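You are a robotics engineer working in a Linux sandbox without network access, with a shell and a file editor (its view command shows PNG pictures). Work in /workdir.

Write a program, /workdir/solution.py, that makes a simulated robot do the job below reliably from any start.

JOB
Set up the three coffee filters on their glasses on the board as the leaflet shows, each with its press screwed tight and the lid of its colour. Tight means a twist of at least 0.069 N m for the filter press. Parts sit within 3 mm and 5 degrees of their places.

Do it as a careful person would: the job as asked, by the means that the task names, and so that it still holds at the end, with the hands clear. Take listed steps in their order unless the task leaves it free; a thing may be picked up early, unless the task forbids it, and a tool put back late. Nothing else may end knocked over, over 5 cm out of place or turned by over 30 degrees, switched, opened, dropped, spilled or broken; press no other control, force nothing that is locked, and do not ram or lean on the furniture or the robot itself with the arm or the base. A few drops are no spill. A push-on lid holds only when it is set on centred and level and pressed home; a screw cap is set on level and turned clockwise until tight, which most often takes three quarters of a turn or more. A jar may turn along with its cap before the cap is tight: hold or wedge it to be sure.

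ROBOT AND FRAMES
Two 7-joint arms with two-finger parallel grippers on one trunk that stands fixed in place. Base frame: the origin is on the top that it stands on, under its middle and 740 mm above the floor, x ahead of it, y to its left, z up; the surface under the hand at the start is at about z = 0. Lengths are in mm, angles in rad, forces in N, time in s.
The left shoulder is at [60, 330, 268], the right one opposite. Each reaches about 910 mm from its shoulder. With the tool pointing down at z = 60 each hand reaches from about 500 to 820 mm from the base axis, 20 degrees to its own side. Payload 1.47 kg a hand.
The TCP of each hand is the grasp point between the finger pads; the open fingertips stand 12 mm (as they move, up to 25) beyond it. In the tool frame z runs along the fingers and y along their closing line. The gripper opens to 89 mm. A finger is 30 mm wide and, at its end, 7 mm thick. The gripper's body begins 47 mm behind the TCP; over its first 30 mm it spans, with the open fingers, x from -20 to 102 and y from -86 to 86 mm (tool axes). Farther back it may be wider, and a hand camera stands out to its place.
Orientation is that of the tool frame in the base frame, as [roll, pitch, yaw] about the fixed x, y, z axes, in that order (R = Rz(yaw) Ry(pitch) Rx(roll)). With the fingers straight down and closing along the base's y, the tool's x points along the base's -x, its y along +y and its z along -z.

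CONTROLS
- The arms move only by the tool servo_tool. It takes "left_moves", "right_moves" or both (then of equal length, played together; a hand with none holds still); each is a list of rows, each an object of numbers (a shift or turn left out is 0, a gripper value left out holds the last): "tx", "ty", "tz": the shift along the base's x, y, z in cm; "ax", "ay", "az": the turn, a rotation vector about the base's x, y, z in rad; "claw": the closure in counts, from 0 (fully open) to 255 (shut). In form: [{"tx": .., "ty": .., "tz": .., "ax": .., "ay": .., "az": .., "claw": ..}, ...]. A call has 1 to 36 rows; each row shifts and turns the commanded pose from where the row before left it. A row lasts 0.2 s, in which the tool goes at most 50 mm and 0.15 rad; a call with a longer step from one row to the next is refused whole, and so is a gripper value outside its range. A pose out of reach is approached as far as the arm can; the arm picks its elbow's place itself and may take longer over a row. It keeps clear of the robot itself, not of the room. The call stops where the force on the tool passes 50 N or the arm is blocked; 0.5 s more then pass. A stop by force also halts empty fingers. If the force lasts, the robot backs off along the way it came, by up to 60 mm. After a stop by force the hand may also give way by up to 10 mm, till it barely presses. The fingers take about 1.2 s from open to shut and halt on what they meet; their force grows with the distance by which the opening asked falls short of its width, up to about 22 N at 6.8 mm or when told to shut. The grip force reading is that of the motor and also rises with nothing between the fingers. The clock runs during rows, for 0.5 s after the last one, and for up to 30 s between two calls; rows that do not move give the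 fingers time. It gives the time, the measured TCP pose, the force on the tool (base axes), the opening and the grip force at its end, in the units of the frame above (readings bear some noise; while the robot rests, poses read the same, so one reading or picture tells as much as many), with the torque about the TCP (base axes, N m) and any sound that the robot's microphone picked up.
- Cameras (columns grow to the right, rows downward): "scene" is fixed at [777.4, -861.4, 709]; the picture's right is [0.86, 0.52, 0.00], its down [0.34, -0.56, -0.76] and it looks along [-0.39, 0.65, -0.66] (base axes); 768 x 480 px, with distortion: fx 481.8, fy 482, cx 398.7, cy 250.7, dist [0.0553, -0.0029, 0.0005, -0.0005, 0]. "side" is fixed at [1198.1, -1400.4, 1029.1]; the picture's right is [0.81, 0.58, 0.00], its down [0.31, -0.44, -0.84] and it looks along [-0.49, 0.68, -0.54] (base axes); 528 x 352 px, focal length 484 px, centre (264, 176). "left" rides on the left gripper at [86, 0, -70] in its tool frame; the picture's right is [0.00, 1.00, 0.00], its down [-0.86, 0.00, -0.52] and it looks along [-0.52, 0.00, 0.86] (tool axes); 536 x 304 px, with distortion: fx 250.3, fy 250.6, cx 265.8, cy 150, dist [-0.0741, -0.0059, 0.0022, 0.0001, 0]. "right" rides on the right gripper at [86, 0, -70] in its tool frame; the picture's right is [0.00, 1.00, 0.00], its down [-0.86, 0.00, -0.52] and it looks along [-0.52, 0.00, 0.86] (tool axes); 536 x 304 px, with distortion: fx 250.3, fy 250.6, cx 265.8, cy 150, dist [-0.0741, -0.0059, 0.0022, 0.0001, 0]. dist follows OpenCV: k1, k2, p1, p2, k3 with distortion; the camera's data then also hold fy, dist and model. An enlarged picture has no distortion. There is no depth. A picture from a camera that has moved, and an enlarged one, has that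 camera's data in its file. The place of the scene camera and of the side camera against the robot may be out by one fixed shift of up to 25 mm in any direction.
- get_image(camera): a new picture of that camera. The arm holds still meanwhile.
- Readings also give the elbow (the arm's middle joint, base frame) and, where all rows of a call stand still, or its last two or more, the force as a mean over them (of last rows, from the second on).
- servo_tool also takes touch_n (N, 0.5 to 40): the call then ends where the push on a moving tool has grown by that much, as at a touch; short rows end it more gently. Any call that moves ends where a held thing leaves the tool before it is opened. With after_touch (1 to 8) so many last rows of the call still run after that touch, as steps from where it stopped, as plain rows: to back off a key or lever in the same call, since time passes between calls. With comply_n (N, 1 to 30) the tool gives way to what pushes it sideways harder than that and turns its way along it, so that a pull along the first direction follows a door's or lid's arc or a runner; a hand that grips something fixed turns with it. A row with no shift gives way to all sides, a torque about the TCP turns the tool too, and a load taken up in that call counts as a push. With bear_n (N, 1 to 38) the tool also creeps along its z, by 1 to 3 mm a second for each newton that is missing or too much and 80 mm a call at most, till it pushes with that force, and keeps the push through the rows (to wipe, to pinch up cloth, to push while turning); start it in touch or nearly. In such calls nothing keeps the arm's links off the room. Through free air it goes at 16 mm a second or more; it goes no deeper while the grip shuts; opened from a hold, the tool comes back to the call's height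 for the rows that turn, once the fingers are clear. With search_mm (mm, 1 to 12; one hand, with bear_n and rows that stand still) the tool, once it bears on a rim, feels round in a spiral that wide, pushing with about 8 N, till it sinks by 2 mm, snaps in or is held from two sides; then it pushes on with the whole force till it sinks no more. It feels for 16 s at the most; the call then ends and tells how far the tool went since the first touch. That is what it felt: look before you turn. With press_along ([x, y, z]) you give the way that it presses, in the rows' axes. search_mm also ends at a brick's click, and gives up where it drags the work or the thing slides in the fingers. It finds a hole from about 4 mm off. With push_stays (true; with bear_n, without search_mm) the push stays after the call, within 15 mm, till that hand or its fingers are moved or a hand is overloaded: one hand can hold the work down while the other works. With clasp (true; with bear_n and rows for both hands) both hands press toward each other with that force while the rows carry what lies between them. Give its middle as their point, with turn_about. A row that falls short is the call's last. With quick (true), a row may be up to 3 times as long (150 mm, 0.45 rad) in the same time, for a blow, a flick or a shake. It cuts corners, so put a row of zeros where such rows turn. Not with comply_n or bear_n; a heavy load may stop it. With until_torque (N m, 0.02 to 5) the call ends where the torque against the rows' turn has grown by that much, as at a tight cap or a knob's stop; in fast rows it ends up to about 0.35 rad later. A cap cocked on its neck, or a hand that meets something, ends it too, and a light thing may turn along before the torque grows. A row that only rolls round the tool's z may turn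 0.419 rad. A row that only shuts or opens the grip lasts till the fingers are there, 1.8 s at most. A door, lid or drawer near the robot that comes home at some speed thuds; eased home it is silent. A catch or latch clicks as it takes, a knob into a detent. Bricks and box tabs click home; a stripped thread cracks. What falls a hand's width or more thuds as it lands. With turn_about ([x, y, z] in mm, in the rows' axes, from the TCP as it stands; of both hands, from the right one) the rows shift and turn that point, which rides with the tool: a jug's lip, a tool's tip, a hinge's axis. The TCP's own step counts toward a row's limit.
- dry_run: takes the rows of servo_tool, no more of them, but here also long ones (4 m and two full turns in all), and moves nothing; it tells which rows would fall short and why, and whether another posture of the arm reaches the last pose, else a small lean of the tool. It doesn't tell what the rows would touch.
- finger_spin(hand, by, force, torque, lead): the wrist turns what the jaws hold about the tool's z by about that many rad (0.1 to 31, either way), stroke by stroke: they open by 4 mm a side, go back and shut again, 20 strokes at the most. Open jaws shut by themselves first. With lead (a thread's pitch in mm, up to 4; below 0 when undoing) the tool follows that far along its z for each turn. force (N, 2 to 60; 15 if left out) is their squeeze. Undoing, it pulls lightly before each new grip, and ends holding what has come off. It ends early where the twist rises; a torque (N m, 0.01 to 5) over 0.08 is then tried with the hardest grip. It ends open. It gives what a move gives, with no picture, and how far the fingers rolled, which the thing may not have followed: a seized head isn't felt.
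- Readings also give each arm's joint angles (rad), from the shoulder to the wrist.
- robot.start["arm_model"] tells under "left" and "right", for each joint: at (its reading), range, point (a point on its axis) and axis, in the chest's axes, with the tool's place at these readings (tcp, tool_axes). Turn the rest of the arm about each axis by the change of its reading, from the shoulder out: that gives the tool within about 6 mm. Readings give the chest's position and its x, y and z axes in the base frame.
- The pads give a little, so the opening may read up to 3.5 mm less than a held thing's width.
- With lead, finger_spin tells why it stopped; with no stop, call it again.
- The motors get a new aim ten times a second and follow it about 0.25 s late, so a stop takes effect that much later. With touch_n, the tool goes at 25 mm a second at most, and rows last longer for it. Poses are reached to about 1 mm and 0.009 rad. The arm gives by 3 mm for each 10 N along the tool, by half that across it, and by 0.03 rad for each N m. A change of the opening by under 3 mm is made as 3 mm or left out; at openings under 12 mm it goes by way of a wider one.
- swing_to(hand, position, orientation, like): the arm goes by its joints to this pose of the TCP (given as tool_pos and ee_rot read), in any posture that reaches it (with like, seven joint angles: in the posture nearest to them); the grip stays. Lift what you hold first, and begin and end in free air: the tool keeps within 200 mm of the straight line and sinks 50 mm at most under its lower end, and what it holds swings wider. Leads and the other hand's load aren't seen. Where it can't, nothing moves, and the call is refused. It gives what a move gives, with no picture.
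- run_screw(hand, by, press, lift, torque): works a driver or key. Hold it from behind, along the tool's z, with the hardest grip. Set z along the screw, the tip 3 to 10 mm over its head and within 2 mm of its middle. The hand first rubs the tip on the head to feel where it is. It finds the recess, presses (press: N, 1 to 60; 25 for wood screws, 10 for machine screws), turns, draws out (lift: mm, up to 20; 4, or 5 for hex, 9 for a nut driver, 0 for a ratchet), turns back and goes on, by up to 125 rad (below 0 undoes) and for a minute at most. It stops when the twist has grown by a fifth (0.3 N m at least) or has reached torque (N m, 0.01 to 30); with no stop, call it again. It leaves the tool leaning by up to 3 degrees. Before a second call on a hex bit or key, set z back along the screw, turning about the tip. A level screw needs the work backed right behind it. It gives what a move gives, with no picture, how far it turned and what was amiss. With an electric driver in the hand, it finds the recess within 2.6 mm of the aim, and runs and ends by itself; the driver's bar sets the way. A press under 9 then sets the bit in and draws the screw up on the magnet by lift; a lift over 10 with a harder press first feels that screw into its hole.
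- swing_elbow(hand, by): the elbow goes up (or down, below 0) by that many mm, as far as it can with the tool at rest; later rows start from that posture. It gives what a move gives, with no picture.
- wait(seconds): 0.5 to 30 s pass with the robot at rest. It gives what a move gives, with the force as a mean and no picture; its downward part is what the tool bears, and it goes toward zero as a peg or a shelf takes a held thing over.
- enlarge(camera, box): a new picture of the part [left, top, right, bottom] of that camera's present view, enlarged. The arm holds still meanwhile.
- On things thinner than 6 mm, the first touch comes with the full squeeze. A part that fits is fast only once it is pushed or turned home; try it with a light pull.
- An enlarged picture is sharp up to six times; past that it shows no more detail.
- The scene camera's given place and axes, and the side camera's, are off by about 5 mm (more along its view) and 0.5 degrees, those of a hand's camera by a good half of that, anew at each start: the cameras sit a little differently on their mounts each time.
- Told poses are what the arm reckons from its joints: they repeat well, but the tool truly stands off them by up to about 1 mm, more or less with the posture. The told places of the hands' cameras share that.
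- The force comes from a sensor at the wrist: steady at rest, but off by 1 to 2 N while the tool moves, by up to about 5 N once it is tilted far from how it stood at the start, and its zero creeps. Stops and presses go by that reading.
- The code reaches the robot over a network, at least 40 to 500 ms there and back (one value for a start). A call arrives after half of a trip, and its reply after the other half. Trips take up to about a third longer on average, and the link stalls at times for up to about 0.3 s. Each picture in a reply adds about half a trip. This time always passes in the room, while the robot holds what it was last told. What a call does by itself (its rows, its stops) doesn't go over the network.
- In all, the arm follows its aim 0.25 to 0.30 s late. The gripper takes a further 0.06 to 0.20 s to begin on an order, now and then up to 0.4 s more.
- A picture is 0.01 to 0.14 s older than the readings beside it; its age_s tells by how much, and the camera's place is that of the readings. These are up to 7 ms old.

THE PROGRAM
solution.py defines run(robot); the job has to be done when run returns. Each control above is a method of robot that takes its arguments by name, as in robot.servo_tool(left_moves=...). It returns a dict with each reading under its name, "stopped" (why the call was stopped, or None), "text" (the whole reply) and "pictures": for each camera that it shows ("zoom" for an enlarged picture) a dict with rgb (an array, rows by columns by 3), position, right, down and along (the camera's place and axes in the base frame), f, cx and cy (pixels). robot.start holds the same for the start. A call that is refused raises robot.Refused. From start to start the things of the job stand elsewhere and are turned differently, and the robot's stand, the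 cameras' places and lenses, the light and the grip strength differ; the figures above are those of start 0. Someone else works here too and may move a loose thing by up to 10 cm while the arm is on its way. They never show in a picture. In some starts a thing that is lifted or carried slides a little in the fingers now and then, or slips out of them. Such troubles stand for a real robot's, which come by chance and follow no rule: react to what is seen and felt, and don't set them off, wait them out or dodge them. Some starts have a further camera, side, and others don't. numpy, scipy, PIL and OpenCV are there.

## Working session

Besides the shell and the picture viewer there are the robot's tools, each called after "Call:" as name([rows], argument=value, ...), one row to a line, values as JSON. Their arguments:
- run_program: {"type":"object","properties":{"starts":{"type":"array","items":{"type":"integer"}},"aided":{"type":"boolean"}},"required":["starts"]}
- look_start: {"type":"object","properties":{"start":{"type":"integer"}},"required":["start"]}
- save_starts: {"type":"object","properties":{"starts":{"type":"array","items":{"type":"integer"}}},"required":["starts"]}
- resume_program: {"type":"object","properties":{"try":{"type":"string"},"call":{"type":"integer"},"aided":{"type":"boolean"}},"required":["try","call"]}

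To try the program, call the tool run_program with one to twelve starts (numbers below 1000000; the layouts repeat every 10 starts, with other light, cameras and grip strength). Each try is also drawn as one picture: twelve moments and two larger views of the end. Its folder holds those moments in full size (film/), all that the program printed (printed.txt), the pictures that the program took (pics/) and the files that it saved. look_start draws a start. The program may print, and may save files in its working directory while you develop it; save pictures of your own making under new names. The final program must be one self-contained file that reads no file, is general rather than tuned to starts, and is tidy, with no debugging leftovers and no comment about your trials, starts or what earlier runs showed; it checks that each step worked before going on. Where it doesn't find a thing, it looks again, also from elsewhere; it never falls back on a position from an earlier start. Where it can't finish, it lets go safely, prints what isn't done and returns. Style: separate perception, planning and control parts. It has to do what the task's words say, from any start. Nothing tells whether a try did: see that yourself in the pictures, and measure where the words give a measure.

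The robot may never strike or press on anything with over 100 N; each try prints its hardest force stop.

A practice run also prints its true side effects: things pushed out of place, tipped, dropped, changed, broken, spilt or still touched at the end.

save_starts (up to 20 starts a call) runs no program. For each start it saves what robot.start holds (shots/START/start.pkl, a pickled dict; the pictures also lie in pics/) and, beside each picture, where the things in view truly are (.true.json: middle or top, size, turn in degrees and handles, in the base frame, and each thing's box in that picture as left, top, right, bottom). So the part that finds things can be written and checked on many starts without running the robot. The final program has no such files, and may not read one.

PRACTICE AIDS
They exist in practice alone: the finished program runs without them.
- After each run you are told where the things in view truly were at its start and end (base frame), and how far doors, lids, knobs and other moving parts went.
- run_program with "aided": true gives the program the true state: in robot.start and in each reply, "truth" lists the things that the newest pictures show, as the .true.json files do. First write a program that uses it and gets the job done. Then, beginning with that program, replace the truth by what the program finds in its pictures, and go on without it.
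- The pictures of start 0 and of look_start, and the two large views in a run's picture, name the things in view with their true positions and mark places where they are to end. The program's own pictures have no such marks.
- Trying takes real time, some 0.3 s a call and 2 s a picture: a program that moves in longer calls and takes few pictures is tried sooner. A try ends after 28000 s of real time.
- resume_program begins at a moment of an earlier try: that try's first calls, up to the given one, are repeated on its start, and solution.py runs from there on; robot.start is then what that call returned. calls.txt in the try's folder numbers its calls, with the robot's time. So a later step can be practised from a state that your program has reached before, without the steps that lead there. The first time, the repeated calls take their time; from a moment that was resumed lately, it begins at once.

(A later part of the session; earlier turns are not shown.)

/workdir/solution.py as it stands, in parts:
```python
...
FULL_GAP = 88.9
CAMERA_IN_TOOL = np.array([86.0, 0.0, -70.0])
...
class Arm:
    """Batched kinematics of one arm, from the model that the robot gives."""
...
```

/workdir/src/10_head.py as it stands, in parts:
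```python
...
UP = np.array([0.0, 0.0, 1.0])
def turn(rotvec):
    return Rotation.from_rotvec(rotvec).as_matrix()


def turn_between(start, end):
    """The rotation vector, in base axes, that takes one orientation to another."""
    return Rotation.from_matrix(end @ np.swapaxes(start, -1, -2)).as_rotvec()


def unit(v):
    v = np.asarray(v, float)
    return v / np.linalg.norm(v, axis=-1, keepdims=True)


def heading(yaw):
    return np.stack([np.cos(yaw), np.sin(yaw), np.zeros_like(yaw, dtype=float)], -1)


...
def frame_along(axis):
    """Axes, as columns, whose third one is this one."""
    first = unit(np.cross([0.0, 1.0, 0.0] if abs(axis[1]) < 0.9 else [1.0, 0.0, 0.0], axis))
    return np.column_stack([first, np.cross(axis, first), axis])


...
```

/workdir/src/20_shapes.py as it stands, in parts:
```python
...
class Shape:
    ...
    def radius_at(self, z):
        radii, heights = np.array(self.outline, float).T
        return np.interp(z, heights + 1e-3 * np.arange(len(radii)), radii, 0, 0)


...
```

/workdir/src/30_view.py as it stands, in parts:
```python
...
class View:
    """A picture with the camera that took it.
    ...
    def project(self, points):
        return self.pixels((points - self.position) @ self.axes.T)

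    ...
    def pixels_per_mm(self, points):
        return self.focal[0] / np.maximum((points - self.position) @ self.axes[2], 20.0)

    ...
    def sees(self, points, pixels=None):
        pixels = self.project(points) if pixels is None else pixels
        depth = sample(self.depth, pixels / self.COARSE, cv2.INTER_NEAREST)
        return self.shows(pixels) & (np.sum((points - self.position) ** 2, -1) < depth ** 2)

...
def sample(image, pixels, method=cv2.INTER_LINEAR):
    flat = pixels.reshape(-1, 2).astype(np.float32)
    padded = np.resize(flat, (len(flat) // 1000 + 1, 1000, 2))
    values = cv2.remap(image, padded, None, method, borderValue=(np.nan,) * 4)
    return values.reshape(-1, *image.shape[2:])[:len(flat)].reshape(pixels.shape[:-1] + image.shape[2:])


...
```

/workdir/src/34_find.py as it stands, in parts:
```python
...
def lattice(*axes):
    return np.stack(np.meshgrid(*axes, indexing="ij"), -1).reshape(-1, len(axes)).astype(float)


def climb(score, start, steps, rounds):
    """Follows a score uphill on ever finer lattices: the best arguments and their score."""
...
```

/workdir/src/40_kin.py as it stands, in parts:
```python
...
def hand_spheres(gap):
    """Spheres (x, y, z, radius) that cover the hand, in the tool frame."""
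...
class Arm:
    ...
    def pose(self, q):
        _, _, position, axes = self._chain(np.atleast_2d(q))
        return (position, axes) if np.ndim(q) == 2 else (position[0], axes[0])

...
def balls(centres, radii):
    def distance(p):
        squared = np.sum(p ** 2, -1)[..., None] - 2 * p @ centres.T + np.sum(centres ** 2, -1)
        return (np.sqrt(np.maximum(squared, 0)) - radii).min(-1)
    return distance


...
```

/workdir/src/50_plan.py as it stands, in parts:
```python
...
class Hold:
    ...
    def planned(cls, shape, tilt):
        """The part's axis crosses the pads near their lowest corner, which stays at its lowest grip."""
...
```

```bash
cd /workdir && cat > src/37_fit.py <<'E'
# ======================================================================================
# Perception: measuring a thing by its edges
# ======================================================================================

def edges(view, thing):
    """Points on those rims and sides of a thing that the camera faces, with their directions."""
    shape, frame = thing.shape, frame_along(thing.axis)
    eye = (view.position - thing.foot) @ frame
    points, directions = [], []
    for radius, z in shape.rims:
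        angles = np.linspace(0, 2 * np.pi, int(2.5 * radius), endpoint=False)
        points.append(radius * heading(angles) + z * UP)
        directions.append(heading(angles + np.pi / 2))
    for (low_radius, low), (high_radius, high) in zip(shape.outline, shape.outline[1:]):
        if high - low < 3:
            continue
        z, slope = np.arange(low + 1, high, 2.5), (high_radius - low_radius) / (high - low)
        radius = low_radius + slope * (z - low)
        cosine = (radius + slope * (eye[2] - z)) / (np.hypot(*eye[:2]) + 1e-6)
        z, radius, cosine = (x[np.abs(cosine) < 1] for x in (z, radius, cosine))
        for sign in (-1, 1):
            outward = heading(np.arctan2(eye[1], eye[0]) + sign * np.arccos(cosine))
            points.append(radius[:, None] * outward + z[:, None] * UP)
            directions.append(slope * outward + UP)
    points, directions = np.vstack(points), np.vstack(directions)
    if shape is not GLASS:
        way = points[:, None] + np.arange(1.5, 80, 1.0)[:, None] * unit(eye - points)[:, None]
        facing = np.all(np.hypot(way[..., 0], way[..., 1]) > shape.radius_at(way[..., 2]) - 0.4, 1)
        points, directions = points[facing], directions[facing]
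    return thing.foot + points @ frame.T, directions @ frame.T


def edge_field(view, blur):
    """Per pixel, a vector at twice the angle of the edge there, of length near 1 on a clear edge."""
    smooth = cv2.GaussianBlur(view.light, (0, 0), blur)
    gx, gy = (cv2.Sobel(smooth, cv2.CV_32F, *order, scale=blur / 8) for order in ((1, 0), (0, 1)))
    doubled = np.stack([(gy * gy - gx * gx).sum(-1), -2 * (gx * gy).sum(-1)], -1)
    strength = np.sqrt(np.linalg.norm(doubled, axis=-1)) + 1e-6
    nearby = ndimage.maximum_filter(strength, int(4 * blur) | 1)
    return (doubled / (strength * (nearby + 0.02))[..., None]).astype(np.float32)


def fit(view, thing, shifts, tilts=(), pivot=None):
    """Moves a thing till its edges lie on the picture's: the moved thing and the match (0 to 1).

    shifts holds (direction, range in mm) and tilts (axis through the pivot, range in rad).
    """
    pivot = thing.middle if pivot is None else pivot
    moves = np.array([[*d, 0, 0, 0] for d, _ in shifts] + [[0, 0, 0, *(0.025 * a)] for a, _ in tilts], float)
    ranges = np.array([r for _, r in shifts] + [r / 0.025 for _, r in tilts])
    match = 0.0
    for blur, coarse in ((0.7, True), (0.35, False), (0.35, False)):
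        points, directions = edges(view, thing)
        seen = view.sees(points)
        if seen.sum() < 0.3 * len(seen):
            return thing, 0.0
        points, directions = points[seen], directions[seen]
        pixels = view.project(points)
        along = unit(view.project(points + 0.1 * directions) - pixels)
        expected = np.column_stack([along[:, 0] ** 2 - along[:, 1] ** 2, 2 * along[:, 0] * along[:, 1]])
        motion = np.array([view.project(points + move[:3] + np.cross(move[3:], points - pivot)) - pixels
                           for move in moves])
        field = edge_field(view, max(0.8, blur * view.pixels_per_mm(thing.middle)))

        def score(amounts):
            found = np.nan_to_num(sample(field, pixels + np.tensordot(amounts, motion, 1)))
            return np.mean(np.sum(found * expected, -1), -1)

        start = np.zeros(len(moves))
        if coarse:
            trials = lattice(*(np.arange(-int(r), int(r) + 1) for r in ranges))
            start = trials[np.argmax(score(trials))]
        amounts, match = climb(score, start, 0.5, 1 if coarse else 4)
        shift, rotation = amounts @ moves[:, :3], turn(amounts @ moves[:, 3:])
        thing = replace(thing, foot=pivot + shift + rotation @ (thing.foot - pivot), axis=rotation @ thing.axis)
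    return thing, match


GOOD_MATCH = 0.25


def measure(view, thing, reach):
    """A thing found again within so many mm at its known height, or None."""
    found, match = fit(view, thing, [((1, 0, 0), reach), ((0, 1, 0), reach)])
    return found if match > GOOD_MATCH else None


def calibrate(views, rings):
    """Sets the mount error that these views share so that all agree on the rings; returns the rings.

    The priors are the stated errors of a hand's camera. Returns None if too few rings are seen.
    """
    error = views[0].mount_error
    prior = np.array([3.0, 3.0, 3.0, 0.005, 0.005, 0.005])
    for reach in (12, 3):
        sightings = [(view, i, view.project(found.top)) for view in views for i, ring in enumerate(rings)
                     if (found := measure(view, ring, reach))]
        if len(sightings) < 8 or len({i for _, i, _ in sightings}) < len(rings):
            return None

        def misses(unknowns):
            error[:] = unknowns[:6] * prior
            tops = np.column_stack([unknowns[6:].reshape(-1, 2), [ring.top[2] for ring in rings]])
            off = [(view.project(tops[i]) - pixel) / view.pixels_per_mm(tops[i]) for view, i, pixel in sightings]
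            return np.concatenate([*off, 0.25 * unknowns[:6]])

        start = np.concatenate([error / prior, *(ring.foot[:2] for ring in rings)])
        solution = least_squares(misses, start, loss="soft_l1", f_scale=0.7).x
        misses(solution)
        rings = [replace(ring, foot=np.append(xy, RING.seat)) for ring, xy in zip(rings, solution[6:].reshape(-1, 2))]
    return rings


E
cat > src/60_hand.py <<'E'
# ======================================================================================
# Control: one arm with its gripper and camera
# ======================================================================================

class Trouble(Exception):
    """A step did not work out as planned."""


class Hand:
    MOST_ROWS = 36

    def __init__(self, robot, side, readings):
        self.robot, self.side, self.readings = robot, side, readings
        self.arm = Arm(robot.start["arm_model"][side], np.array(robot.start["chest position"], float))
        self.mount_error = np.zeros(6)
        self.lens = robot.start["pictures"][side]

    def reading(self, name):
        return np.array(self.readings[f"{self.side}_{name}"], float)

    @property
    def posture(self):
        return self.reading("joint angles")

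    @property
    def position(self):
        return self.reading("tool_pos")

    @property
    def axes(self):
        return Rotation.from_euler("xyz", self.reading("ee_rot")).as_matrix()

    @property
    def gap(self):
        return float(self.reading("finger_gap"))

    def call(self, control, **arguments):
        try:
            reply = getattr(self.robot, control)(**arguments)
        except self.robot.Refused as refusal:
            raise Trouble(f"{control} was refused: {refusal}") from None
        self.readings.update(reply)
        return reply

    def servo(self, rows, **options):
        """Plays rows, each a shift and a turn. Returns why the arm stopped early, or None."""
        moves = [dict(zip(("tx", "ty", "tz", "ax", "ay", "az"), map(float, (*shift / 10, *rotation))))
                 for shift, rotation in rows]
        for first in range(0, len(moves), self.MOST_ROWS):
            chunk = {f"{self.side}_moves": moves[first:first + self.MOST_ROWS]}
            if stopped := self.call("servo_tool", **chunk, **options)["stopped"]:
                return stopped
        return None

    def rows_to(self, position, axes, speed):
        shift = position - self.position
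        rotation = np.zeros(3) if axes is None else turn_between(self.axes, axes)
        count = int(max(np.linalg.norm(shift) / (0.2 * speed), np.linalg.norm(rotation) / 0.1)) + 1
        return [(shift / count, rotation / count)] * count

    def glide(self, position, axes=None, speed=100):
        """Goes straight to a pose through free air."""
        stopped = self.servo(self.rows_to(position, axes, speed))
        if stopped or np.linalg.norm(position - self.position) > 5:
            raise Trouble(f"the {self.side} hand did not arrive: {stopped or 'out of reach'}")

    def feel(self, position, force, speed):
        """Goes straight toward a point. Returns whether it touched something on the way."""
        stopped = self.servo(self.rows_to(position, None, speed), touch_n=force)
        if stopped and "as much as was asked" not in stopped:
            raise Trouble(f"the {self.side} hand was stopped: {stopped}")
        return bool(stopped)

    def swing(self, route):
        for posture in route:
            position, axes = self.arm.pose(posture)
            reply = self.call("swing_to", hand=self.side, position=position.tolist(), like=posture.tolist(),
                              orientation=Rotation.from_matrix(axes).as_euler("xyz").tolist())
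            if reply["stopped"]:
                raise Trouble(f"the {self.side} arm was stopped: {reply['stopped']}")

    def set_gap(self, gap):
        if abs(gap - self.gap) > 2:
            self.call("servo_tool", **{f"{self.side}_moves": [{"claw": round(255 * (1 - gap / FULL_GAP))}]})

    def picture(self):
        return View(self.call("get_image", camera=self.side)["pictures"][self.side], self.mount_error)

    def close_up(self, points):
        """An enlarged picture of these points."""
        right, down, along = CAMERA_AXES @ self.axes.T
        whole = View({**self.lens, "position": self.position + self.axes @ CAMERA_IN_TOOL,
                      "right": right, "down": down, "along": along}, self.mount_error)
        pixels = np.clip(whole.project(points), 0, whole.size)
        low, high = pixels.min(0), pixels.max(0)
        if min(high - low) < 16:
            return self.picture()
        reply = self.call("enlarge", camera=self.side, box=[int(x) for x in (*low, *high)])
        return View(reply["pictures"]["zoom"], self.mount_error)

    def fingers(self):
        """The hand's body as far as its own camera may see it."""
        spheres = hand_spheres(self.gap)
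        spheres = spheres[(spheres[:, 0] < 40) & (spheres[:, 2] > -90)]
        return balls(self.position + spheres[:, :3] @ self.axes.T, spheres[:, 3])

    def bear(self, point, force):
        """Presses along the tool with this force, steering back over the point as the arm sags."""
        rest = (np.zeros(3), np.zeros(3))
        self.servo([((point - self.position) * [1, 1, 0], np.zeros(3)), rest, rest], bear_n=force)

    def twist(self, angle, step, force, torque):
        """Turns clockwise while pressing down. Returns whether the twist grew by this torque."""
        count = int(np.ceil(angle / step))
        stopped = self.servo([(np.zeros(3), -angle / count * UP)] * count, bear_n=force, until_torque=torque)
        if stopped and "torque" not in stopped:
            raise Trouble(f"the {self.side} hand was stopped: {stopped}")
        return bool(stopped)


E
grep -ho "stopped in row[^[]*" runs/*/out.txt | sed 's/row [0-9]*//' | sort | uniq -c | cut -c1-330
```

```text
      2 stopped in  (left hand): the force on the tool changed by as much as was asked; the commanded pose now lies on the row's line, as far along as the tool got 
      2 stopped in  (left hand): the force on the tool changed by as much as was asked; the commanded pose now lies on the row's line, as far along as the tool got"]
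      5 stopped in  (right hand): the force on the tool changed by as much as was asked; the commanded pose now lies on the row's line, as far along as the tool got 
      5 stopped in  (right hand): the force on the tool changed by as much as was asked; the commanded pose now lies on the row's line, as far along as the tool got"]
      1 stopped in  (right hand): the torque grew by the amount asked; the commanded pose is now the measured one 
      1 stopped in  (right hand): the torque grew by the amount asked; the commanded pose is now the measured one']
```

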